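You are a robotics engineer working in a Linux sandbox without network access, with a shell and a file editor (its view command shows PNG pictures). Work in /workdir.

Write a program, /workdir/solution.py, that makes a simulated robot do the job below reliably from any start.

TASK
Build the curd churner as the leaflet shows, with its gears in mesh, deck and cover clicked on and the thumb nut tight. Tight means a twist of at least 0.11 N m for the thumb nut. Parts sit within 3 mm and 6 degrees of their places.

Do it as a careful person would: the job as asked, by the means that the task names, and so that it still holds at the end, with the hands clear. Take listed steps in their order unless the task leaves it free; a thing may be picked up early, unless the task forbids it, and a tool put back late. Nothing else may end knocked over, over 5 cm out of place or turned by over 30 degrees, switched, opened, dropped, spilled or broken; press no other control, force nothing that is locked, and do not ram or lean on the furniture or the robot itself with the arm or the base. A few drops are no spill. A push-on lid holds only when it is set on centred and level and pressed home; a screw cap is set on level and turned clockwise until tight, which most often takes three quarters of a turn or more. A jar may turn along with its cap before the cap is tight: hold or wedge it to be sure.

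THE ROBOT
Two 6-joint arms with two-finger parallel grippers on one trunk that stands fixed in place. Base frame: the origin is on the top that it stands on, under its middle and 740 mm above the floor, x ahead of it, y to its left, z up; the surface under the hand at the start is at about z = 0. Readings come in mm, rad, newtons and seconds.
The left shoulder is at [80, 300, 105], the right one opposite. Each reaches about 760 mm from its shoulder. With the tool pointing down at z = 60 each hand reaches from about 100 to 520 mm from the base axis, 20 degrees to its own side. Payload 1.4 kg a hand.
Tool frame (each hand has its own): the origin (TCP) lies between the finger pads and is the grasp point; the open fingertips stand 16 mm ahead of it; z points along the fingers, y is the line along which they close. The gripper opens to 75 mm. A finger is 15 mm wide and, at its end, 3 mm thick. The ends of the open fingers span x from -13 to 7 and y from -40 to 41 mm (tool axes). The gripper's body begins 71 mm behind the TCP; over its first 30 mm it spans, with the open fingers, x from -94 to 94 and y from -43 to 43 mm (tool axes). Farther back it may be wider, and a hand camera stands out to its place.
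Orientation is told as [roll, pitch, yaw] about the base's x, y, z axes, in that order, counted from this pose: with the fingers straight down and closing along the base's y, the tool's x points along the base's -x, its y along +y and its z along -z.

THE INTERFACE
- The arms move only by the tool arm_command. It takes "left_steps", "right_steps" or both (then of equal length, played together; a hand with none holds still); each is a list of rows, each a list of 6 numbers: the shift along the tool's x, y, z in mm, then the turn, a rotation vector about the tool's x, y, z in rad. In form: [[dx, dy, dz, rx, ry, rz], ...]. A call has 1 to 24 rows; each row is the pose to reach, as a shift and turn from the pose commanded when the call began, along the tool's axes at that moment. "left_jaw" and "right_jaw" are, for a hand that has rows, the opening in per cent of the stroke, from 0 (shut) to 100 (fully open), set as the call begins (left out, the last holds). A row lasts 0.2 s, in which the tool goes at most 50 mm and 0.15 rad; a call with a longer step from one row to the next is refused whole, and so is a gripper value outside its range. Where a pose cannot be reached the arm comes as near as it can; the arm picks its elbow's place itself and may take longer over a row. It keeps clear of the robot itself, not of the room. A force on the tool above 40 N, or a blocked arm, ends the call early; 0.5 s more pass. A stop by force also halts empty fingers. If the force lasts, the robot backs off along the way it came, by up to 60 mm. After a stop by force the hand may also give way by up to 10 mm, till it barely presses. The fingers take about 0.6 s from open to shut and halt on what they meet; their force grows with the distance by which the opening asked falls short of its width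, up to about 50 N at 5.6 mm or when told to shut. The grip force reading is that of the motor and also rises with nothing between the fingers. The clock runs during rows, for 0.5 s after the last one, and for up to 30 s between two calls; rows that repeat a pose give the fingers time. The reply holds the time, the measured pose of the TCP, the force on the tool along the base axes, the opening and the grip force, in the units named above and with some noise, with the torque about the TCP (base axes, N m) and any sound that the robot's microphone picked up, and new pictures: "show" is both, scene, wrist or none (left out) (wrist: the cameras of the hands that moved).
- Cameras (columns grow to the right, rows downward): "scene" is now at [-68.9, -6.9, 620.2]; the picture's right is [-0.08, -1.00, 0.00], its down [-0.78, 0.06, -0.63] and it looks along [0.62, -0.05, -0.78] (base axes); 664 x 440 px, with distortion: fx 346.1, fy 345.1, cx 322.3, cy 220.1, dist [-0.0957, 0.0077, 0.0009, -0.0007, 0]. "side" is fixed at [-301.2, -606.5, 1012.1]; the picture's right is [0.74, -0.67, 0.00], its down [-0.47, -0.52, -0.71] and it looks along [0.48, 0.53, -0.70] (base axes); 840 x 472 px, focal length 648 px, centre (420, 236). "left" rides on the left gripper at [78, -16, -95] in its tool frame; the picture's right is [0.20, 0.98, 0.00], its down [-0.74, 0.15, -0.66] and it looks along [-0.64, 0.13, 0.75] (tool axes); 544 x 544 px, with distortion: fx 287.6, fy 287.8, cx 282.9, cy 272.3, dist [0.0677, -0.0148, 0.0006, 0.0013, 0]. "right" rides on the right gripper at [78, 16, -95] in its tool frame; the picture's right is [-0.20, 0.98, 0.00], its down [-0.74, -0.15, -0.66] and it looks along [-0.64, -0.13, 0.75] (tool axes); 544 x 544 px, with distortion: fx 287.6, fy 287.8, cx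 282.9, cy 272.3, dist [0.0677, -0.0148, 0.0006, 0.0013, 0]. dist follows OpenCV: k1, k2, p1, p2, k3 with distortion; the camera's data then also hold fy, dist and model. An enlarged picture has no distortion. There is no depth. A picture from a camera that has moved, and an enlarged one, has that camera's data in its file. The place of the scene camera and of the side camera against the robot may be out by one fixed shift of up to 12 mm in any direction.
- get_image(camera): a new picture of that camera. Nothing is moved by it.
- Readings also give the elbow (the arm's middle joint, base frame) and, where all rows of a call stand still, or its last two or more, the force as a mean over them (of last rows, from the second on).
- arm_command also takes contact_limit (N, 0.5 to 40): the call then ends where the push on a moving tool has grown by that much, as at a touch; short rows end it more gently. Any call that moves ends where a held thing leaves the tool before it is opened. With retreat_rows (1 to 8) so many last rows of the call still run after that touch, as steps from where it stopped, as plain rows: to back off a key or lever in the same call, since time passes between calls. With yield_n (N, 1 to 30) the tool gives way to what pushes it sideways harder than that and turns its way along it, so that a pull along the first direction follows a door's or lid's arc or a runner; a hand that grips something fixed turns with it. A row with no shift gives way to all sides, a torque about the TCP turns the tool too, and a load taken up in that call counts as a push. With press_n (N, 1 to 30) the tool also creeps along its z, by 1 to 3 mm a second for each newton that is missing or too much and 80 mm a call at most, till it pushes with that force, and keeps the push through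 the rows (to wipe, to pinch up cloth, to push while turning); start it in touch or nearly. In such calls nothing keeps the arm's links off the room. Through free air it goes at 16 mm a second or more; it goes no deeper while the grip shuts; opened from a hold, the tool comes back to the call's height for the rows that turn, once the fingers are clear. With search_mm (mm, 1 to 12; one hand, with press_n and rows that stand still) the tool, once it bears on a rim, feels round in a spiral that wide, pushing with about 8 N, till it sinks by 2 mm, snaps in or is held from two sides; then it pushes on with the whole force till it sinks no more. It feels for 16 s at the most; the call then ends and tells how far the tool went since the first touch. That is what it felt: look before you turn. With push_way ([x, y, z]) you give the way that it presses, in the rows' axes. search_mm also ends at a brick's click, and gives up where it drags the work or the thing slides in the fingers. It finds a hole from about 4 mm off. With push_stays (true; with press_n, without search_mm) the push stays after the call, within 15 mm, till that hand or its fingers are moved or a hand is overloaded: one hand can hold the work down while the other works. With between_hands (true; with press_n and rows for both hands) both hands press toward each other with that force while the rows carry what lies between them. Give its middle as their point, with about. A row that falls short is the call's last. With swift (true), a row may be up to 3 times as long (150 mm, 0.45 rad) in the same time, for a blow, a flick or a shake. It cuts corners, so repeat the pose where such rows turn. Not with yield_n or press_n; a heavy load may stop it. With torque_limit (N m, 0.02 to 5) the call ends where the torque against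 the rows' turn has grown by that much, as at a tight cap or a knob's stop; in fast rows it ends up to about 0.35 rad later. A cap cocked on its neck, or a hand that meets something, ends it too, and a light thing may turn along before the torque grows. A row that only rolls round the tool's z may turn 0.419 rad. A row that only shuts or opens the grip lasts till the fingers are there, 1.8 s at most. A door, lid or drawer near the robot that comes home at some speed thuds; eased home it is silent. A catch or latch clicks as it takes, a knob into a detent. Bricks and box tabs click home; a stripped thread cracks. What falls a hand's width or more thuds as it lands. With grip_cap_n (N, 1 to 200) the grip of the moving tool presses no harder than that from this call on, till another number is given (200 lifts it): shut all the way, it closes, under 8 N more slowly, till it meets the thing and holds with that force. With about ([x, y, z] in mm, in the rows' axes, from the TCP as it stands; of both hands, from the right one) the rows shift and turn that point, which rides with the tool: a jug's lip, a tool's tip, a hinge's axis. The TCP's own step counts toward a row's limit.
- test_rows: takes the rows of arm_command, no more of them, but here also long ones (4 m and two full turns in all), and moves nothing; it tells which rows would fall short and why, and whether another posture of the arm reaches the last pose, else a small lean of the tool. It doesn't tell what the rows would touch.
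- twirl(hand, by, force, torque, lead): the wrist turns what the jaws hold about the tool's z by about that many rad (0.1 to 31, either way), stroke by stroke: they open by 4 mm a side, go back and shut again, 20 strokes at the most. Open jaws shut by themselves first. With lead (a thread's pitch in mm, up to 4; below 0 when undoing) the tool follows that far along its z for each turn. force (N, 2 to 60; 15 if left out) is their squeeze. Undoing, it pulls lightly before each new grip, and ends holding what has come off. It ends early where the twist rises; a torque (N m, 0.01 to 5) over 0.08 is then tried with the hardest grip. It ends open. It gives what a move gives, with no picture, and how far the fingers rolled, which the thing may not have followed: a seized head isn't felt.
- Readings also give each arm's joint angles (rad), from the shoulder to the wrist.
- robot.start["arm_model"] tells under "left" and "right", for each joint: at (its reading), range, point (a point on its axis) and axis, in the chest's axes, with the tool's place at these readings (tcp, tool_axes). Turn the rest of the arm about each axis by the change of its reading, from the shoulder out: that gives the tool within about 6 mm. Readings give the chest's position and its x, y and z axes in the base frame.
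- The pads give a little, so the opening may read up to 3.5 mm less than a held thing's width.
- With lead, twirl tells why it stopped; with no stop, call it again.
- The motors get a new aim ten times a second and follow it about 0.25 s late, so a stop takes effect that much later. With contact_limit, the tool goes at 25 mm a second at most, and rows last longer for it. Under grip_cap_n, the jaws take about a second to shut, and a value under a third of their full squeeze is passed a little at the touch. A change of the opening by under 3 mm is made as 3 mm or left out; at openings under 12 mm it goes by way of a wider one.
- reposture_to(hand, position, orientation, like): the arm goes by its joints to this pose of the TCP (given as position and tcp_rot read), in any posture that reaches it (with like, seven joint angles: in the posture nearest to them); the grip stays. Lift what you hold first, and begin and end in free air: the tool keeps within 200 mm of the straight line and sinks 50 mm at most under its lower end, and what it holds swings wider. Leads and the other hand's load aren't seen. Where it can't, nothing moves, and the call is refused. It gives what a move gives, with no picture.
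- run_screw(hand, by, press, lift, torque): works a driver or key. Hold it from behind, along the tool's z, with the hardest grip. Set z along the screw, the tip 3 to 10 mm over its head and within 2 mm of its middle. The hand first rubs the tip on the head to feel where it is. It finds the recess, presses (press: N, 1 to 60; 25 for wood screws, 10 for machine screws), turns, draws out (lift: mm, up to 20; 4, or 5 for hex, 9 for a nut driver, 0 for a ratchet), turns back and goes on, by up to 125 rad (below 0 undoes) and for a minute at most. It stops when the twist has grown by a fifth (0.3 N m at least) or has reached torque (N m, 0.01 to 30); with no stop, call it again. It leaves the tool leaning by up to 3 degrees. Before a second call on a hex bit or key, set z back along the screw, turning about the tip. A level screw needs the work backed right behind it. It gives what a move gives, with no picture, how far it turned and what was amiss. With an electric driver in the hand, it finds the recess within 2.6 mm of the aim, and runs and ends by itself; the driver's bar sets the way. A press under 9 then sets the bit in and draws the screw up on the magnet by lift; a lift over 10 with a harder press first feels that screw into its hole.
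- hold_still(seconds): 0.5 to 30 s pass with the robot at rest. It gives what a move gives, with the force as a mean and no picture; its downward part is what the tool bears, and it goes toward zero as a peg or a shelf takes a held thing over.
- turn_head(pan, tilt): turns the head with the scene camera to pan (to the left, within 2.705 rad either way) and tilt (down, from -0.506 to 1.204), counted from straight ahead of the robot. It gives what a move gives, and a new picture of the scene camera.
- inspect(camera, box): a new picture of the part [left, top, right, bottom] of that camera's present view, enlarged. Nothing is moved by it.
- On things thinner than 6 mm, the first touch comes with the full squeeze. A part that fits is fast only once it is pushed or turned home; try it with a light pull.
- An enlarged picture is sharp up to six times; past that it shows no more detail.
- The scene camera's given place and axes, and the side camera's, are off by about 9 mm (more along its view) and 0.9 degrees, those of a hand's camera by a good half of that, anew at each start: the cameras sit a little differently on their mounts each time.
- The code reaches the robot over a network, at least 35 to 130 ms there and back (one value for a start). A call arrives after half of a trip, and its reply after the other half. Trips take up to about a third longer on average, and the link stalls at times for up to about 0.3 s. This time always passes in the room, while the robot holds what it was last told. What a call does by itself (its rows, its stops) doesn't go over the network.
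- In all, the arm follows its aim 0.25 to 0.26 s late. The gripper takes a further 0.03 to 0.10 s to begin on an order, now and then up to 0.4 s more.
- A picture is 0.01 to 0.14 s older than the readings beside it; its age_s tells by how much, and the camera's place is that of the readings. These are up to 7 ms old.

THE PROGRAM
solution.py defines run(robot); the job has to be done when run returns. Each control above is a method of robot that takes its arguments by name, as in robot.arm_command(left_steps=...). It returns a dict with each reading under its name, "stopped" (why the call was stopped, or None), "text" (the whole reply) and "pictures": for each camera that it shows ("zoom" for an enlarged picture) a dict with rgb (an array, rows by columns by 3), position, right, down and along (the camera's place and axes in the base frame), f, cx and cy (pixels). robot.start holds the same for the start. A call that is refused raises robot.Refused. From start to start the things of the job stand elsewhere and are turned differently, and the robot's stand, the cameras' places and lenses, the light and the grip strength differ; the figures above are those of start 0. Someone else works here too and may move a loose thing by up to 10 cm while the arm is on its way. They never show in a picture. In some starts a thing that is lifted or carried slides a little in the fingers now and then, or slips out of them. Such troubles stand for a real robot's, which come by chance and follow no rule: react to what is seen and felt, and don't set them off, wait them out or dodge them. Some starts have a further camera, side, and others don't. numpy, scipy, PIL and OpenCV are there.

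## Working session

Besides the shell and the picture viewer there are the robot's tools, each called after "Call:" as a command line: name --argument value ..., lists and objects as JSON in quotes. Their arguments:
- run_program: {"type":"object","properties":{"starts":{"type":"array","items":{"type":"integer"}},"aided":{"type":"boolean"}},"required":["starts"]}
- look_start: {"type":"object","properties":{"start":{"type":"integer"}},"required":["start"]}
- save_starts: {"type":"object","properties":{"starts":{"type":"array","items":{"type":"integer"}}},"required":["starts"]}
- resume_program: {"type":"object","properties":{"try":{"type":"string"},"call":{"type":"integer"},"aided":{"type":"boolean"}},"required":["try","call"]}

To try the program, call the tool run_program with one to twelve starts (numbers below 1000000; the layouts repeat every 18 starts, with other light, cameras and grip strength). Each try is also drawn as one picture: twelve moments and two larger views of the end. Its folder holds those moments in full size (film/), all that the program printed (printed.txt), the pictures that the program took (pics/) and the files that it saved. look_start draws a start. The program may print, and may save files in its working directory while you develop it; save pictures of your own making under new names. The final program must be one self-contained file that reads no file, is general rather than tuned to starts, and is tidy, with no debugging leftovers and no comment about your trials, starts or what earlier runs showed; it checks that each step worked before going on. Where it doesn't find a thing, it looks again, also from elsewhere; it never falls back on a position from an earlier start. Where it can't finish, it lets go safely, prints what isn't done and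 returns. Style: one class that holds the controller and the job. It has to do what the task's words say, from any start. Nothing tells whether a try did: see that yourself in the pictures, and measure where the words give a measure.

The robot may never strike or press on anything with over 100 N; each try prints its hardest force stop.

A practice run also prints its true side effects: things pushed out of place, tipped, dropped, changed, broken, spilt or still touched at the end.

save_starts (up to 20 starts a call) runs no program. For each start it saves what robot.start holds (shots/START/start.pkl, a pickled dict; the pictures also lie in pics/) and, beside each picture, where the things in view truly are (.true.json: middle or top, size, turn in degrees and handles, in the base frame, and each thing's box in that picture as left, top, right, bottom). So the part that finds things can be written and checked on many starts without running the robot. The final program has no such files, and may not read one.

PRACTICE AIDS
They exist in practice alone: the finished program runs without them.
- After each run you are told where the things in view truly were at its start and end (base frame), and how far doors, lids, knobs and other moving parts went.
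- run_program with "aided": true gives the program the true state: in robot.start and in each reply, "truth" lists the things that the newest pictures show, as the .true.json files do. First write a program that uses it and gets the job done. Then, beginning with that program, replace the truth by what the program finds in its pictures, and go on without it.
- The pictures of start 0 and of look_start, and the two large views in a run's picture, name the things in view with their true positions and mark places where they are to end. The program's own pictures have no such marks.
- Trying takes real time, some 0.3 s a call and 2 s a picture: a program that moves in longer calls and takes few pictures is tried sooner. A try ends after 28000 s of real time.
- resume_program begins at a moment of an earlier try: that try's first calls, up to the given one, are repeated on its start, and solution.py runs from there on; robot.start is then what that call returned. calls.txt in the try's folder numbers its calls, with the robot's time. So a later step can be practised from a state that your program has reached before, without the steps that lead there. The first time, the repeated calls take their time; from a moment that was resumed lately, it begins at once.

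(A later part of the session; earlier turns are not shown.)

```bash
cd /workdir && cat vis.py kin.py
```

```text
import cv2
import numpy as np
from types import SimpleNamespace as Record
from scipy.spatial.transform import Rotation

X, Y, Z = np.eye(3)


def turn(vector):
    return cv2.Rodrigues(np.asarray(vector, float).reshape(3, 1))[0]


def rotvec(matrix):
    return Rotation.from_matrix(matrix[:3, :3]).as_rotvec()


def frame(place=(0, 0, 0), axes=None):
    pose = np.eye(4)
    pose[:3, 3] = place
    if axes is not None:
        pose[:3, :3] = axes
    return pose


def spin(vector, about=(0, 0, 0)):
    axes = turn(vector)
    return frame(about - axes @ about, axes)


def inverse(pose):
    return np.linalg.inv(pose)


def carry(pose, points):
    return np.asarray(points, float) @ pose[:3, :3].T + pose[:3, 3]


def offset(pose, origin):
    """Shift and turn, along the outer axes, that lead from origin to pose."""
    return np.r_[pose[:3, 3] - origin[:3, 3], rotvec(pose[:3, :3] @ origin[:3, :3].T)]


def nudged(pose, step):
    return frame(pose[:3, 3] + step[:3], turn(step[3:]) @ pose[:3, :3])


def lever(origin, point):
    """The matrix that tells a small shift and turn of a rigid thing at one point from those at another."""
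    matrix = np.eye(6)
    matrix[:3, 3:] = np.cross(np.eye(3), point - origin).T
    return matrix


def unit(vector):
    return vector / (np.linalg.norm(vector, axis=-1, keepdims=True) + 1e-12)


def ring(radius, z, n=36, at=(0, 0), phase=0.0):
    angle = phase + np.arange(n) * 2 * np.pi / n
    return np.c_[at[0] + radius * np.cos(angle), at[1] + radius * np.sin(angle), np.full(n, z)]


def lathe(profile, **how):
    return [ring(radius, z, **how) for radius, z in profile]


def rounded(half_x, half_y, radius, z, at=(0, 0)):
    angle = (np.arange(4)[:, None] + np.linspace(0, 1, 8)).ravel() * np.pi / 2
    corner = np.repeat([[1, 1], [-1, 1], [-1, -1], [1, -1]], 8, axis=0) * [half_x - radius, half_y - radius]
    return np.c_[at + corner + radius * np.c_[np.cos(angle), np.sin(angle)], np.full(32, z)]


def teeth(count, flank, z, phase=0.0):
    """Outline of a gear; flank lists (radius, half width) of a tooth from root to tip."""
    radius, half = np.array(flank, float).T
    side = np.arcsin(half / radius)
    angle = (phase + np.arange(count)[:, None] * 2 * np.pi / count + np.r_[-side, side[::-1]]).ravel()
    radius = np.tile(np.r_[radius, radius[::-1]], count)
    return np.c_[radius * np.cos(angle), radius * np.sin(angle), np.full(len(angle), z)]


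def mesh(solids, clear=(), crease=0.72):
    """Triangles and edges of lofted solids. A solid of one ring is a mark, such as the mouth of a hole."""
    points, faces, opaque = [], [], []
    for index, rings in enumerate(list(solids) + list(clear)):
        first, n = len(points), len(rings[0])
        points += list(np.concatenate(rings)) + [rings[0].mean(0), rings[-1].mean(0)]
        here, ahead = first + np.arange(n), first + (np.arange(n) + 1) % n
        top = n * (len(rings) - 1)
        new = [np.c_[here + top, ahead + top, np.full(n, len(points) - 1)]]
        if top:
            new.append(np.c_[ahead, here, np.full(n, len(points) - 2)])
        for low in range(0, top, n):
            new += [np.c_[here + low, ahead + low, ahead + low + n], np.c_[here + low, ahead + low + n, here + low + n]]
        faces += new
        opaque += [index < len(solids) and top > 0] * n * len(new)
    points, faces = np.array(points), np.concatenate(faces)
    corners = points[faces]
    normals = unit(np.cross(corners[:, 1] - corners[:, 0], corners[:, 2] - corners[:, 0]))
    beside = {}
    for index, (a, b, c) in enumerate(faces.tolist()):
        for pair in ((a, b), (b, c), (c, a)):
            beside.setdefault((min(pair), max(pair)), []).append(index)
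    edges = np.array([pair + (near[0], near[-1]) for pair, near in beside.items()])
    bend = np.where(edges[:, 2] == edges[:, 3], -1, (normals[edges[:, 2]] * normals[edges[:, 3]]).sum(1))
    keep = bend < 0.9999
    return Record(points=points, faces=faces, normals=normals, opaque=np.array(opaque),
                  edges=edges[keep], sharp=bend[keep] < crease)


def merged(bodies, origin):
    """One mesh out of the bodies' meshes, in the frame of the given pose."""
    points, faces, normals, edges = [], [], [], []
    for body in bodies:
        pose, first_point, first_face = inverse(origin) @ body.pose, sum(map(len, points)), sum(map(len, faces))
        points.append(carry(pose, body.shape.points))
        faces.append(body.shape.faces + first_point)
        normals.append(body.shape.normals @ pose[:3, :3].T)
        edges.append(body.shape.edges + [first_point, first_point, first_face, first_face])
    points, faces, normals, edges, opaque, sharp = map(np.concatenate, (
        points, faces, normals, edges, [body.shape.opaque for body in bodies], [body.shape.sharp for body in bodies]))
    return Record(points=points, faces=faces, normals=normals, opaque=opaque, edges=edges, sharp=sharp)


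def rig_at(pose, info=None, **more):
    """A camera's place; with an information matrix, fits may move it."""
    return Record(pose=pose, guess=pose, info=info, rides=None, **more)


def as_view(picture, rig=None):
    """A picture made ready for measuring: brightness and two colour channels on a log scale."""
    tone = np.log(picture['rgb'].astype(np.float32) + 16)
    tone = tone @ np.float32([[1 / 3, 0.8, 0.4], [1 / 3, -0.8, 0.4], [1 / 3, 0, -0.8]])
    left, _, right = np.linalg.svd(np.array([picture[name] for name in ('right', 'down', 'along')]).T)
    read = frame(picture['position'], left @ right)
    return Record(rgb=picture['rgb'], tone=tone, f=picture['f'], centre=np.array([picture['cx'], picture['cy']]),
                  size=np.array(tone.shape[1::-1]), read=read, rig=rig or rig_at(read))


def project(view, points):
    local = carry(inverse(view.rig.pose), points)
    return view.centre + view.f * local[..., :2] / np.maximum(local[..., 2:], 1)


def hidden(eye, points, bodies, slack=0.5):
    """Which points the bodies hide from the eye."""
    rays, covered = (points - eye).astype(np.float32), np.zeros(len(points), bool)
    length = np.linalg.norm(rays, axis=1)
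    for body in bodies:
        corner = (carry(body.pose, body.shape.points) - eye).astype(np.float32)
        middle = (corner.min(0) + corner.max(0)) / 2
        near = np.linalg.norm(np.cross(rays, middle), axis=1) / length < np.linalg.norm(corner - middle, axis=1).max()
        a, b, c = corner[body.shape.faces[body.shape.opaque]].transpose(1, 0, 2)
        sides = np.stack([np.cross(b, a), np.cross(c, b), np.cross(a, c)])
        volume = (sides[0] * c).sum(1)
        sides, volume = sides[:, volume > 1e-3], volume[volume > 1e-3]
        near &= ~covered
        if near.any() and len(volume):
            share = sides @ rays[near].T
            ahead = share.sum(0) * (1 - slack / length[near]) > volume[:, None]
            covered[near] = ((share.min(0) > 0) & ahead).any(0)
    return covered


def outline(view, body, others=(), spacing=5.0):
    """Samples of the edges of a body that a view shows: points and directions in the body's frame."""
    shape = body.shape
    eye = carry(inverse(body.pose), view.rig.pose[:3, 3])
    front = (shape.normals * (eye - shape.points[shape.faces[:, 0]])).sum(1) > 0
    one, two = front[shape.edges[:, 2]], front[shape.edges[:, 3]]
    shown = (one != two) | (shape.sharp & one)
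    edges = shape.edges[shown]
    pixels = project(view, carry(body.pose, shape.points))
    length = np.linalg.norm(pixels[edges[:, 1]] - pixels[edges[:, 0]], axis=1).clip(1e-6, 4000)
    total = np.cumsum(length)
    marks = np.arange(spacing / 2, total[-1] if len(total) else 0, spacing)
    which = np.searchsorted(total, marks)
    part = 1 - (total[which] - marks) / length[which]
    start, way = shape.points[edges[which, 0]], shape.points[edges[which, 1]] - shape.points[edges[which, 0]]
    points = start + part[:, None] * way
    world = carry(body.pose, points)
    pixels = project(view, world)
    keep = ((pixels > 4) & (pixels < view.size - 5)).all(1) & ((world - view.rig.pose[:3, 3]) @ view.rig.pose[:3, 2] > 20)
    keep[keep] = ~hidden(view.rig.pose[:3, 3], world[keep], [body, *(other for other in others if other is not body)])
    return Record(points=points[keep], ways=unit(way[keep]))


def edge_pixels(view, pose, samples):
    world = carry(pose, samples.points)
    pixels = project(view, world)
    along = unit(project(view, world + 0.01 * samples.ways @ pose[:3, :3].T) - pixels)
    return pixels, np.c_[-along[:, 1], along[:, 0]]


def edge_offsets(view, pixels, normals, reach):
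    """For each sample: how far along its normal the picture has an edge, and how clear that edge is."""
    steps = np.arange(-np.ceil(2 * reach) - 2, np.ceil(2 * reach) + 2.1)
    along = np.c_[normals[:, 1], -normals[:, 0]]
    profile = 0
    for slide in (-2, -1, 0, 1, 2):
        spots = (pixels + slide * along)[:, None] + steps[:, None] * normals[:, None] - 0.5
        profile = profile + cv2.remap(view.tone, spots.astype(np.float32), None, cv2.INTER_LINEAR,
                                      borderMode=cv2.BORDER_REPLICATE) / 5
    profile = cv2.GaussianBlur(profile, (5, 1), 0.8)
    slope = np.linalg.norm(profile[:, 2:] - profile[:, :-2], axis=2)
    before, middle, after = slope[:, :-2], slope[:, 1:-1], slope[:, 2:]
    clear = middle ** 2 / (middle ** 2 + 0.04 ** 2)
    merit = ((middle >= before) & (middle > after)) * clear * middle ** 0.3 * np.exp(-0.5 * (steps[2:-2] / reach) ** 2)
    rows, best = np.arange(len(pixels)), merit.argmax(1)
    before, middle, after = before[rows, best], middle[rows, best], after[rows, best]
    fine = 0.5 * (before - after) / np.minimum(before - 2 * middle + after, -1e-6)
    return steps[2:-2][best] + fine.clip(-0.5, 0.5), clear[rows, best] * (merit[rows, best] > 0)


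def spread(shift, angle):
    """Information matrix for a pose known to so many mm and degrees (one number, or one for each axis)."""
    return np.diag(np.r_[np.ones(3) * shift, np.ones(3) * np.radians(angle)] ** -2.0)


def settle(views, bodies, reaches, blinds=(), spacing=5.0):
    """Fit the poses of the bodies and cameras that have a prior to the edges in the views.

    Views of one camera share a rig. Returns the information matrix of each fitted pose."""
    rigs = list({id(view.rig): view.rig for view in views}.values())
    loose = [thing for thing in rigs + list(bodies) if thing.info is not None]
    slot = {id(thing): slice(6 * index, 6 * index + 6) for index, thing in enumerate(loose)}
    samples = {}
    for turn_, reach in enumerate(reaches):
        rows = []
        for view in views:
            for body in bodies:
                if turn_ % 3 == 0:
                    samples[id(view), id(body)] = outline(view, body, [*bodies, *blinds], spacing)
                found = samples[id(view), id(body)]
                if len(found.points):
                    rows.append(edge_rows(view, body, found, reach, slot))
        matrix, pull = np.zeros((6 * len(loose),) * 2), np.zeros(6 * len(loose))
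        for thing in loose:
            slopes, guess = np.zeros((6, len(pull))), thing.guess
            slopes[:, slot[id(thing)]] = np.eye(6)
            if id(thing.rides) in slot:
                guess = thing.rides.pose @ inverse(thing.rides.guess) @ guess
                slopes[:, slot[id(thing.rides)]] = -lever(thing.rides.pose[:3, 3], thing.pose[:3, 3])
            matrix += slopes.T @ thing.info @ slopes
            pull -= slopes.T @ thing.info @ offset(thing.pose, guess)
        step, total = np.zeros(len(pull)), matrix
        if rows:
            slopes, gaps, weights, scales = (np.concatenate(column) for column in zip(*rows))
            for width in (1.2, 0.8, 0.6):
                weighted = slopes.T * (weights * spacing / 20 / (1 + ((gaps - slopes @ step) / (width * scales)) ** 2) ** 2)
                total = matrix + weighted @ slopes
                step = np.linalg.solve(total, pull + weighted @ gaps)
        for thing in loose:
            thing.pose = nudged(thing.pose, step[slot[id(thing)]])
    doubt = np.linalg.inv(total)
    for thing in loose:
        thing.doubt = doubt[slot[id(thing)], slot[id(thing)]]


def edge_rows(view, body, samples, reach, slot):
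    """Least-squares rows, in mm, that draw the samples of a body onto the edges of a view."""
    camera = view.rig.pose
    world = carry(body.pose, samples.points)
    local = carry(inverse(camera), world)
    grain = local[:, 2] / view.f
    pixels, normals = edge_pixels(view, body.pose, samples)
    span = max(1.3, min(reach / np.median(grain), 25))
    gaps, clear = edge_offsets(view, pixels, normals, span)
    push = np.c_[normals, -(normals * local[:, :2]).sum(1) / local[:, 2]] @ camera[:3, :3].T
    slopes = np.zeros((len(gaps), 6 * len(slot)))
    for thing, sign in ((body, 1), (view.rig, -1)):
        if id(thing) in slot:
            slopes[:, slot[id(thing)]] += sign * np.c_[push, np.cross(world - thing.pose[:3, 3], push)]
    return slopes, gaps * grain, clear / ((0.5 * grain) ** 2 + 0.15 ** 2), span * grain


def agreement(view, body, others=(), spacing=4.0):
    """The share of a body's visible edges that the picture bears out, and how many samples there were."""
    samples = outline(view, body, others, spacing)
    if not len(samples.points):
        return 0.0, 0
    grain = np.linalg.norm(body.pose[:3, 3] - view.rig.pose[:3, 3]) / view.f
    span = max(1.2, 0.3 / grain)
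    gaps, clear = edge_offsets(view, *edge_pixels(view, body.pose, samples), 1.5 * span)
    return float(np.mean(clear * np.exp(-0.5 * (gaps / (0.7 * span)) ** 2))), len(gaps)
from vis import *

JOINTS = [0, 1, 3, 4, 5, 6]
STIFFNESS = np.array([80, 80, 80, 10, 10, 10.0])  # N m for each rad that a joint trails its aim
STICTION = np.array([0.0055, 0.011, 0.008, 0.007, 0.0055, 0.0065])  # rad that it trails for friction
ZEROS, BASE, MOUNT, PLAY, FLEX, LOCAL = (slice(first, first + 6) for first in range(0, 36, 6))
ERROR_SIZES = np.r_[0.02, 0.02, 0.02, 0.045, 0.045, 0.05,
                    10, 10, 4, 0.015, 0.015, 0.001,
                    5, 5, 5, 0.006, 0.006, 0.006,
                    0.003, 0.0005, 0.0005, 0.001, 0.001, 0.001,
                    0.002, 0.002, 0.002, 0.012, 0.012, 0.012,
                    0.0025, 0.0025, 0.0025, 0.004, 0.004, 0.004]


def new_arm(start, hand):
    """An arm's geometry, with the estimate of how it differs from its readings."""
    model, chest = start['arm_model'][hand], np.array(start['chest position'])
    left, _, right = np.linalg.svd(np.array(model['tool_axes']).T)
    arm = Record(hand=hand, at=np.array(model['at'])[JOINTS], limits=np.array(model['range'])[JOINTS].T,
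                 points=np.array(model['point'])[JOINTS] + chest, axes=unit(np.array(model['axis'])[JOINTS]),
                 tool=frame(model['tcp'] + chest, left @ right),
                 errors=np.zeros(len(ERROR_SIZES)), doubt=np.diag(ERROR_SIZES ** 2), ways=np.zeros(6))
    across, ahead, roll = arm.axes[1], unit(np.cross(arm.axes[5], arm.axes[1])), arm.axes[5]
    wrist = arm.points[5] + roll * ((arm.points[4] - arm.points[5]) @ roll)
    arm.wrist = carry(inverse(arm.tool), wrist)
    arm.lengths = np.linalg.norm(np.cross(np.diff([*arm.points[1:4], wrist], axis=0), across), axis=1)
    arm.shoulder = np.array([np.linalg.norm((arm.points[1] - arm.points[0])[:2]), arm.points[1, 2]])
    ahead *= np.sign(ahead @ np.cross(across, Z))
    arm.signs = np.sign((arm.axes * [Z, across, across, across, ahead, arm.tool[:3, 2]]).sum(1))
    arm.zeros = arm.at - arm.signs * link_angles(arm, arm.tool)
    return arm


def link_angles(arm, tools):
    """The angles between the links that bring the tool to the given poses; nan where they are out of reach."""
    wrist = tools[..., :3, :3] @ arm.wrist + tools[..., :3, 3] - [*arm.points[0, :2], arm.shoulder[1]]
    out, along, back = unit(wrist * [1, 1, 0]), tools[..., :3, 2], -tools[..., :3, 0]
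    across = np.cross(Z, out)
    ahead = unit(np.cross(along, across))
    link = np.cross(across, ahead)
    upper, fore, last = arm.lengths
    span = wrist - arm.shoulder[0] * out - last * link
    length = np.linalg.norm(span, axis=-1)

    def angle(one, other, axis):
        return np.arctan2((np.cross(one, other) * axis).sum(-1), (one * other).sum(-1))

    with np.errstate(invalid='ignore'):
        rise = np.arccos((length ** 2 + upper ** 2 - fore ** 2) / (2 * length * upper))
        fall = np.arccos((length ** 2 + fore ** 2 - upper ** 2) / (2 * length * fore))
    slope = angle(out, span, across)
    return np.stack([angle(X, out, Z), slope - rise, rise + fall, angle(out, ahead, across) - slope - fall,
                     angle(link, along, ahead), angle(ahead, back, along)], -1)


def joints_for(arm, tools):
    return arm.zeros + arm.signs * link_angles(arm, tools)


def chain(arm, joints):
    """The tool's pose at these joint angles, and a point on each joint's axis with its direction."""
    pose, points, axes = np.eye(4), [], []
    for point, axis, angle in zip(arm.points, arm.axes, joints - arm.at):
        points.append(carry(pose, point))
        axes.append(pose[:3, :3] @ axis)
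        pose = pose @ spin(axis * angle, point)
    return pose @ arm.tool, np.array(points), np.array(axes)


def weight_torques(arm, joints):
    """Roughly what each joint bears of the arm's weight, in N m."""
    tool, points, axes = chain(arm, joints)
    masses = np.array([0, 1.2, 1.0, 0.4, 0.4, 0.7])
    middles = np.array([points[0], points[1:3].mean(0), points[2:4].mean(0), *points[4:], carry(tool, [-40, 0, -90])])
    return np.array([masses[joint:] @ np.cross(middles[joint:] - points[joint], -9.81e-3 * Z) @ axes[joint]
                     for joint in range(6)])


def joint_errors(arm, joints, ways):
    errors = arm.errors
    return errors[ZEROS] + errors[PLAY] * ways + errors[FLEX] * weight_torques(arm, joints) + errors[LOCAL]


def base_shift(arm):
    return frame(arm.errors[BASE][:3]) @ spin(arm.errors[BASE][3:], arm.points[0])


def true_tool(arm, joints):
    return base_shift(arm) @ chain(arm, joints + joint_errors(arm, joints, arm.ways))[0]


def true_mount(arm):
    return nudged(arm.mount, arm.errors[MOUNT])


def readings_for(arm, tools, near):
    """The joint readings at which the tool truly has these poses, with the errors as they are near a posture."""
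    return joints_for(arm, inverse(base_shift(arm)) @ tools) - joint_errors(arm, near, arm.ways)


def camera_slopes(arm, joints):
    """The hand camera's true pose, and how it changes with each of the arm's errors."""
    tool, points, axes = chain(arm, joints + joint_errors(arm, joints, arm.ways))
    camera = tool @ true_mount(arm)
    by_joint = np.r_[np.cross(axes, camera[:3, 3] - points).T, axes.T]
    slopes = np.c_[by_joint, lever(points[0], camera[:3, 3]), np.kron(np.eye(2), tool[:3, :3]),
                   by_joint * arm.ways, by_joint * weight_torques(arm, joints), by_joint]
    return base_shift(arm) @ camera, slopes


def learn(arm, slopes, change, doubt):
    """Take in that a quantity with these slopes was found changed by so much, with so much doubt left."""
    before = slopes @ arm.doubt @ slopes.T
    gain = arm.doubt @ slopes.T @ np.linalg.inv(before)
    arm.errors = arm.errors + gain @ change
    arm.doubt = arm.doubt + gain @ (doubt - before) @ gain.T


def forget(arm, travel):
    """What was learnt about one posture fades as the joints travel (rad)."""
    kept = np.ones(len(ERROR_SIZES))
    kept[LOCAL] = np.exp(-travel / 0.6)
    arm.errors = arm.errors * kept
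    arm.doubt = arm.doubt * np.outer(kept, kept) + np.diag((1 - kept ** 2) * ERROR_SIZES ** 2)


def lead_for_push(arm, joints, point, way=-Z):
    """By how much the joints' aims must lead them to push through a point with one newton, down or some other way."""
    _, points, axes = chain(arm, joints)
    return 1e-3 * np.cross(axes, carry(inverse(base_shift(arm)), point) - points) @ way / STIFFNESS
```

```bash
cd /workdir && cat find.py sim.py
```

```text
from shapes import *


def body(kind, pose, info=None):
    """A thing in the picture; with an information matrix, fits may move it from this pose."""
    return Record(kind=kind, shape=kind.shape, pose=pose, guess=pose, info=info, rides=None)


def blind(shape, pose=np.eye(4)):
    """Something that only hides things."""
    return Record(shape=shape, pose=pose, info=None)


def loosen(thing, shift, angle, about=None):
    """Let fits move a thing by about so many mm and degrees, along and about the axes of a given frame."""
    slopes = np.eye(6)
    if about is not None:
        slopes = np.kron(np.eye(2), about[:3, :3].T) @ lever(thing.pose[:3, 3], about[:3, 3])
    thing.guess, thing.info = thing.pose, slopes.T @ spread(shift, angle) @ slopes
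    return thing


def levelled(pose, height):
    """The pose set upright at a height."""
    return frame([*pose[:2, 3], height], turn(Z * np.arctan2(pose[1, 0] - pose[0, 1], pose[0, 0] + pose[1, 1])))


def middle(thing):
    return carry(thing.pose, (thing.kind.hull.min(0) + thing.kind.hull.max(0)) / 2)


def ray(view, pixel):
    return unit(view.rig.pose[:3, :3] @ np.r_[(pixel - view.centre) / view.f, 1])


def at_height(view, pixel, height):
    eye, way = view.rig.pose[:3, 3], ray(view, pixel)
    return eye + way * (height - eye[2]) / way[2]


def stitched(pictures, focal):
    """One picture out of enlarged pictures of the same camera."""
    corners = np.array([(np.array([[0, 0], picture['rgb'].shape[1::-1]]) - [picture['cx'], picture['cy']])
                        * focal / picture['f'] for picture in pictures])
    low, high = corners[:, 0].min(0), corners[:, 1].max(0)
    size = tuple((high - low).astype(int).tolist())
    total, weight = np.zeros((*size[::-1], 3), np.float32), np.zeros(size[::-1], np.float32)
    for picture, corner in zip(pictures, corners[:, 0]):
        scale = focal / picture['f']
        warp = np.c_[scale * np.eye(2), corner - low + (scale - 1) / 2]
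        inside = np.pad(np.ones(np.array(picture['rgb'].shape[:2]) - 4, np.float32), 2)
        share = cv2.warpAffine(cv2.distanceTransform(inside.astype(np.uint8), cv2.DIST_C, 3) ** 2, warp, size)
        total += share[..., None] * cv2.warpAffine(picture['rgb'], warp, size, flags=cv2.INTER_CUBIC)
        weight += share
    return dict(pictures[0], rgb=total / np.maximum(weight, 1e-6)[..., None], f=focal, cx=-low[0], cy=-low[1])


def chroma(view):
    """How red and how yellow each pixel is."""
    tone = np.log(cv2.GaussianBlur(view.rgb.astype(np.float32), (0, 0), 1.0) + 16)
    return tone[..., :2] - tone[..., 1:]


def from_above(view, image, xs, ys):
    """An image of the view, sampled on a grid at the height of the board."""
    grid = np.stack(np.meshgrid(xs, ys, [BOARD_TOP], indexing='ij'), -1)[:, :, 0]
    return cv2.remap(image, (project(view, grid) - 0.5).astype(np.float32), None, cv2.INTER_LINEAR)


def find_board(view):
    """The grey board on the wooden top, roughly."""
    cell, best = 4.0, (-np.inf,)
    xs, ys = np.arange(100, 640, cell), np.arange(-540, 640, cell)
    tint = from_above(view, chroma(view), xs, ys)
    grey = np.float32(tint[..., 1] < np.mean(np.percentile(tint[..., 1], [15, 85]))) - 0.5
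    for yaw in np.radians(np.arange(-20, 21, 2)) - np.pi / 2:
        spots = np.stack(np.meshgrid(np.arange(-60, 61), np.arange(-115, 116), [0], indexing='ij'), -1)[:, :, 0]
        beyond = (np.abs(cell * spots @ turn(Z * yaw))[..., :2] - [380, 150]).max(-1)
        score = cv2.filter2D(grey, -1, np.float32((np.abs(beyond) < 20) * -np.sign(beyond)),
                             borderType=cv2.BORDER_CONSTANT)
        row, column = np.unravel_index(score.argmax(), score.shape)
        if score.max() > best[0]:
            best = (score.max(), frame([xs[row], ys[column], BOARD_TOP], turn(Z * yaw)))
    return best[1]


def work_area(view):
    """The pixels of a view that show the part of the top where the things of the job may lie."""
    pixels = np.stack(np.meshgrid(*map(np.arange, view.size)), -1)
    rays = np.dstack([(pixels - view.centre) / view.f, np.ones(pixels.shape[:2])]) @ view.rig.pose[:3, :3].T
    x, y, height = view.rig.pose[:3, 3] - 10 * Z
    reach = height / np.maximum(-rays[..., 2], 1e-3)
    return np.uint8((np.abs(x + reach * rays[..., 0] - 300) < 245) & (np.abs(y + reach * rays[..., 1] - 50) < 520))


def colour_masks(view, board):
    """Where a view shows each of the parts' colours, judged against the grey of the board."""
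    spots = project(view, carry(board.pose, [(x, y, 0) for x in range(-360, 361, 20) for y in range(-130, 131, 20)]))
    columns, rows = spots[((spots > 0) & (spots < view.size)).all(1)].astype(int).T
    tint = chroma(view)
    red, yellow = (tint - (np.median(tint[rows, columns], axis=0) if len(rows) else 0)).transpose(2, 0, 1)
    orange = (red - 0.6 * yellow > 0.14) & (red > 0.24)
    bright = cv2.morphologyEx(cv2.GaussianBlur(view.tone[..., 0], (0, 0), 1.5), cv2.MORPH_TOPHAT, np.ones((45, 45))) > 0.25
    masks = {'teal': red < -0.2, 'orange': orange, 'yellow': (yellow - 0.5 * red > 0.42) & ~orange,
             'white': (np.hypot(red - 0.07, yellow - 0.125) < 0.07) | bright & (np.hypot(red, yellow) < 0.15)}
    return {name: cv2.morphologyEx(np.uint8(mask), cv2.MORPH_OPEN, np.ones((3, 3))) for name, mask in masks.items()}


def ground(board, points, inset=2.0):
    """The height of what lies under the points: the board, or the top that it lies on."""
    local = np.abs(carry(inverse(board.pose), points)[..., :2])
    return BOARD_TOP * (local < np.array([380, 150]) - inset).all(-1)


def rest_on_ray(view, thing, pixel, board):
    """Slide a thing along a line of sight till it rests on the board or beside it."""
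    around = carry(thing.pose, thing.kind.hull) - middle(thing)
    heights = -around[:, 2].min() + np.linspace(BOARD_TOP, 0, 7)
    places = np.array([at_height(view, pixel, height) for height in heights])
    points = places[:, None] + around
    touching = (points[..., 2] - ground(board, points)).min(1) < 0.8
    return frame(places[touching.argmax()] - middle(thing)) @ thing.pose


def resting_turns(kind, place, board, fallen):
    """The ways that a thing of this kind may be turned as it lies near a place."""
    def around(count, period=360):
        return tipped(Z, *np.arange(count) * period / count)

    upright = around(*kind.looks)
    turns = upright + [axes @ lying for lying in [*kind.lying, *(kind.fallen if fallen else ())] for axes in around(36)]
    local = carry(inverse(board.pose), place)
    for axis, half in ((0, 380), (1, 150)):
        if abs(abs(local[axis]) - half) < 1.5 * np.abs(kind.shape.points[:, :2]).max() + 5:
            edge = np.cross(Z, board.pose[:3, axis]) * np.sign(local[axis])
            turns += [tilt @ axes for tilt in tipped(edge, *kind.tilts) for axes in upright]
    return turns


def edge_maps(view, low, high, shrink):
    """For a window of a view, shrunk: how clearly each pixel is an edge in each of eight directions."""
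    size = np.ceil((high - low) / shrink).astype(int)
    warp = np.c_[np.eye(2), -low].astype(float)
    window = cv2.warpAffine(view.tone, warp, tuple((size * shrink).tolist()), borderMode=cv2.BORDER_REPLICATE)
    window = cv2.GaussianBlur(cv2.resize(window, tuple(size.tolist()), interpolation=cv2.INTER_AREA), (0, 0), 0.5)
    by_x, by_y = cv2.Sobel(window, -1, 1, 0) / 8, cv2.Sobel(window, -1, 0, 1) / 8
    xx, yy, xy = (by_x ** 2).sum(2), (by_y ** 2).sum(2), (by_x * by_y).sum(2)
    angles = np.arange(8)[:, None, None] * np.pi / 4
    return np.float32((np.cos(angles) * (xx - yy) + np.sin(angles) * 2 * xy) / (xx + yy + 0.03 ** 2))


def match(view, things, reach, blinds=(), grain=1.4):
    """For each of some like guesses: how well its edges fit when shifted by up to so many mm, and that pixel shift."""
    scale = view.f / np.linalg.norm(middle(things[0]) - view.rig.pose[:3, 3])
    shrink = max(1, int(round(grain * scale)))
    span = int(reach * scale / shrink) + 1
    wide = Record(**{**vars(view), 'centre': view.centre + span * shrink, 'size': view.size + 2 * span * shrink})
    edges = [edge_pixels(view, thing.pose, outline(wide, thing, blinds, 1.8 * shrink)) for thing in things]
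    spots = np.concatenate([pixels for pixels, _ in edges] + [view.size[None] / 2] * (not len(edges[0][0])))
    low = spots.min(0).astype(int) - (span + 1) * shrink
    maps = edge_maps(view, low, spots.max(0) + (span + 2) * shrink, shrink)
    windows = np.lib.stride_tricks.sliding_window_view(maps, (2 * span + 1,) * 2, axis=(1, 2))
    results = []
    for pixels, normals in edges:
        column, row = ((pixels - low) / shrink).astype(int).T - span
        way = np.round(np.arctan2(normals[:, 1], normals[:, 0]) * 8 / np.pi).astype(int) % 8
        score = windows[way, row, column].sum(0) / (len(way) + 20)
        results.append((float(score.max()), (np.array(np.unravel_index(score.argmax(), score.shape))[::-1] - span) * shrink))
    return results


def matches(view, thing, poses, reach, blinds, grain=1.4):
    """Some poses of a thing, each shifted across the line of sight to where it fits best; the best one first."""
    guesses, eye, shifted = [Record(**{**vars(thing), 'pose': pose}) for pose in poses], view.rig.pose[:3, 3], []
    for guess, (score, shift) in zip(guesses, match(view, guesses, reach, blinds, grain)):
        sight = ray(view, project(view, middle(guess)) + shift)
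        shifted.append((score, spin(np.cross(unit(middle(guess) - eye), sight), eye) @ guess.pose))
    return [pose for _, pose in sorted(shifted, key=lambda entry: -entry[0])]


def place_camera(view, thing, seen, reaches, others=(), riders=()):
    """Fit a camera to a thing, from each of some poses that the thing seems to have. Returns the agreement.

    The riders are blinds that move with the camera."""
    rig, start, fits = view.rig, view.rig.pose, []
    for pose in seen:
        rig.pose = thing.pose @ inverse(pose) @ start
        blinds = [*others, *(blind(rider.shape, rig.pose @ inverse(start) @ rider.pose) for rider in riders)]
        settle([view], [thing], reaches, blinds)
        fits.append((agreement(view, thing, blinds)[0], rig.pose, rig.doubt))
    share, rig.pose, rig.doubt = max(fits, key=lambda fit: fit[0])
    return share


def place_thing(view, thing, poses, reaches, blinds):
    """Fit a thing from each of some poses and keep the best fit. Returns the agreement."""
    fits = []
    for thing.pose in poses:
        settle([view], [thing], reaches, blinds)
        fits.append((agreement(view, thing, blinds)[0], thing.pose, thing.doubt))
    share, thing.pose, thing.doubt = max(fits, key=lambda fit: fit[0])
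    return share


def support(views, thing, blinds):
    """How well some views together bear out a thing."""
    shares, counts = np.array([agreement(view, thing, blinds, 6) for view in views]).T
    return shares @ counts / (counts.sum() + 10)


def resolve_aliases(views, thing, reaches, blinds):
    """Of the poses that look almost alike, give a fitted thing the one that the views bear out best."""
    still = [Record(**{**vars(view), 'rig': rig_at(view.rig.pose)}) for view in views]
    fits = [(support(still, body(thing.kind, thing.pose @ alias), blinds), alias) for alias in [frame(), *thing.kind.aliases]]
    aliases = [alias for _, alias in sorted(fits, key=lambda fit: -fit[0])[:2]]
    rivals = [loosen(body(thing.kind, thing.pose @ alias), 1, 2) for alias in aliases]
    for rival in rivals:
        settle(still, [rival], reaches, blinds)
    best = np.argmax([support(still, rival, blinds) for rival in rivals])
    slopes = lever(rivals[best].pose[:3, 3], thing.pose[:3, 3])
    thing.pose, thing.guess, thing.info = rivals[best].pose, thing.guess @ aliases[best], slopes.T @ thing.info @ slopes
    settle(views, [thing], reaches, blinds)


def fit_resting(view, thing, board, blinds=(), reaches=(3, 2.5, 2, 1.5, 1, 0.7)):
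    """Fit a thing that lies on the board or beside it. Returns how well the view bears it out."""
    free = thing.pose[2, 2] < 0.999
    settle([view], [loosen(thing, [5, 5, 0.3], [6, 6, 8] if free else [0.1, 0.1, 8], frame(middle(thing)))], reaches, blinds)
    thing.pose, thing.info = rest_on_ray(view, thing, project(view, middle(thing)), board), None
    return agreement(view, thing, blinds)[0]


def silhouette(view, thing):
    mask, points = np.zeros(view.size[::-1], np.uint8), carry(thing.pose, thing.shape.points)
    ahead = carry(inverse(view.rig.pose), points)[thing.shape.faces, 2].min(1) > 15
    for corners in np.round(project(view, points)).astype(np.int32)[thing.shape.faces[ahead]]:
        cv2.fillConvexPoly(mask, corners, 1)
    return mask


def best_candidate(view, kind, mask, board, blinds, fallen):
    """The best fit of a kind of thing to any patch of its colour, as (agreement, body)."""
    fits = [(0.0, None)]
    _, _, boxes, centres = cv2.connectedComponentsWithStats(cv2.dilate(mask, np.ones((5, 5))))
    for box, centre in zip(boxes[1:], centres[1:]):
        place = at_height(view, centre, 20)
        grain = np.linalg.norm(place - view.rig.pose[:3, 3]) / view.f
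        if not kind.patch[0] < box[4] * grain ** 2 < kind.patch[1]:
            continue
        guesses = [body(kind, frame(axes=axes)) for axes in resting_turns(kind, place, board, fallen)]
        for guess in guesses:
            guess.pose = rest_on_ray(view, guess, centre, board)
            guess.pose = rest_on_ray(view, guess, centre + project(view, middle(guess))
                                     - project(view, carry(guess.pose, kind.mark)), board)
        size = np.ptp(kind.shape.points, axis=0).max()
        results = match(view, guesses, max(0.3 * size, (box[2:4].max() * grain - 0.6 * size) / 2), blinds)
        for index in np.argsort([-score for score, _ in results])[:6]:
            guess = guesses[index]
            guess.pose = rest_on_ray(view, guess, project(view, middle(guess)) + results[index][1], board)
            fits.append((fit_resting(view, guess, board, blinds), guess))
    return max(fits, key=lambda fit: fit[0])
# logic test: exact kinematics with dead band, vision stubbed
import sys,time,pickle,re
from harness import *
from fake import lay
LAY=pickle.load(open('/workdir/lay.pkl','rb'))
BY={v.name:v for v in KINDS.values() if hasattr(v,'name')}
class Ref(Exception): pass
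class Bot:
    Refused=Ref
    def __init__(s,k):
        s.start=pickle.load(open(lay(k)+'/start.pkl','rb')); s.t=0; s.n=0; s.extra=''; s.stop=None; s.tq=0.1
        s.arm={h:new_arm(s.start,h) for h in('left','right')}; s.cmd={h:read_pose(s.start,h) for h in s.arm}
        s.q={h:joints_for(s.arm[h],s.cmd[h]) for h in s.arm}; s.op={h:75 for h in s.arm}; s.width=0; s.trace=lambda h,q:None
    def reply(s):
        r=dict(t=s.t,text=s.extra,stopped=s.stop); s.extra=''; s.stop=None; s.n+=1
        for h,a in s.arm.items():
            T=chain(a,s.q[h])[0]; r[h+'_position']=T[:3,3]; r[h+'_tcp_rot']=Rotation.from_matrix(T[:3,:3]@DOWN).as_euler('xyz'); r[h+'_opening']=s.op[h]; r[h+'_wrist_torque']=[0,0,s.tq]
        return r
    def go(s,h,T):
        q=joints_for(s.arm[h],T); assert np.isfinite(q).all(); q=s.q[h]+wrapped(q-s.q[h]); s.q[h]=np.clip(s.q[h],q-STICTION,q+STICTION); s.trace(h,s.q[h])
    def reposture_to(s,hand,position,orientation):
        s.cmd[hand]=frame(position,Rotation.from_euler('xyz',orientation).as_matrix()@DOWN); s.go(hand,s.cmd[hand]); s.t+=1; return s.reply()
    def arm_command(s,**k):
        for h in s.arm:
            if h+'_steps' in k:
                rows=np.array(k[h+'_steps']); assert 1<=len(rows)<=24; last=np.eye(4); m=3 if k.get('swift') else 1
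                if h+'_jaw' in k: s.op[h]=k[h+'_jaw']*.75 or s.width-1.5
                for r in rows:
                    P=frame(r[:3],turn(r[3:])); d=offset(P,last); last=P
                    if np.linalg.norm(d[:3])>50*m or np.linalg.norm(d[3:])>.15*m: raise Ref('long row')
                    s.go(h,s.cmd[h]@P)
                s.cmd[h]=s.cmd[h]@last; s.t+=.2*len(rows)+.6
        return s.reply()
class Sim(Churner):
    verbose=False
    def note(s,*a):
        if a[0] in('STEP','SETDOWN','TROUBLE') or s.verbose: s.log.append('t%.0f '%s.robot.t+' '.join(fmt(x) for x in a))
    def snap(s): pass
    def quota(s,step): pass
    def show(s,*a): pass
    def setup(s,k,things=None):
        s.log=[]; B,L=LAY[k]; s.board=body(BOARD,B); s.pegs=[body(PEG,B@frame((*p,0))) for p in PEGS]
        s.place_jar(L[0][1]); s.loose=[body(BY[n],p) for n,p in L[1:]]
        for arm in s.arms:
            s.reposture(arm,joints_for(arm,pointing([-20,600*arm.side,230],1.83*arm.side,0.45)))
        s.phase=''; s.worst={}
    def look(s,arms,thing,parts=(),reach=8): s.robot.t+=2.5
    def check_grip(s,arm): s.robot.t+=1
    def check_seat(s,arm,step): s.robot.t+=5; return 0
    def take_stock(s,step=None):
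        for t in s.loose:
            if .1<tilt_of(t.pose)<=np.radians(t.kind.drop)+.02 and not any(t is a.held for a in s.arms) and t is s.dropped: t.pose=levelled(t.pose,BOARD_TOP)
        for arm in s.arms: s.park(arm)
        s.robot.t+=10
    dropped=None
    def set_down(s,arm): s.dropped=arm.held; Churner.set_down(s,arm)
    def plan(s,*a,**k):
        t=time.time(); p=Churner.plan(s,*a,**k); s.robot.width=p.width; s.cpu+=time.time()-t; return p
    cpu=0
    def press(s,arm,force,point): s.robot.extra='heard: snap'*(force>10); s.drive(arm,[joints_for(arm,arm.ordered)]*10)
    def enter(s,arm,step,gate):
        Churner.enter(s,arm,step,gate)
        if gate is step.gates[-1] or step.kind is BEATER: s.glide(arm,s.offered(arm,step,0))
    def wind(s,arm,tool,centre,angles,**o):
        n=s.steps[-1]; s.robot.tq=0.5 if n.seat[2,3]<=120.001 else .1
        s.robot.width=26.1
        tools=np.array([spin(-Z*angle,centre)@tool for angle in angles]); path=readings_for(arm,tools[:max(1,np.isfinite(strain(arm,tools)).cumprod().sum())],arm.joints)
        return s.follow(arm,path,False,**o),s.robot.tq
if __name__=='__main__':
  for k in ([int(a) for a in sys.argv[1:]] or range(18)):
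    s=Sim(Bot(k)); s.setup(k); t=time.time()
    try: s.build()
    except Exception: print(traceback.format_exc()[-900:])
    seq=[l.split(' ',1)[1] for l in s.log]; seq=[re.sub(r'\.00|(?<=\.\d)\d','',x) for x in seq]
    print(k,'t%.0f calls %d cpu %.0f/%.0f'%(s.robot.t,s.robot.n,s.cpu,time.time()-t),' | '.join(x.replace('STEP ','').replace('True ','').replace('left','L').replace('right','R') for x in seq),flush=True)
```

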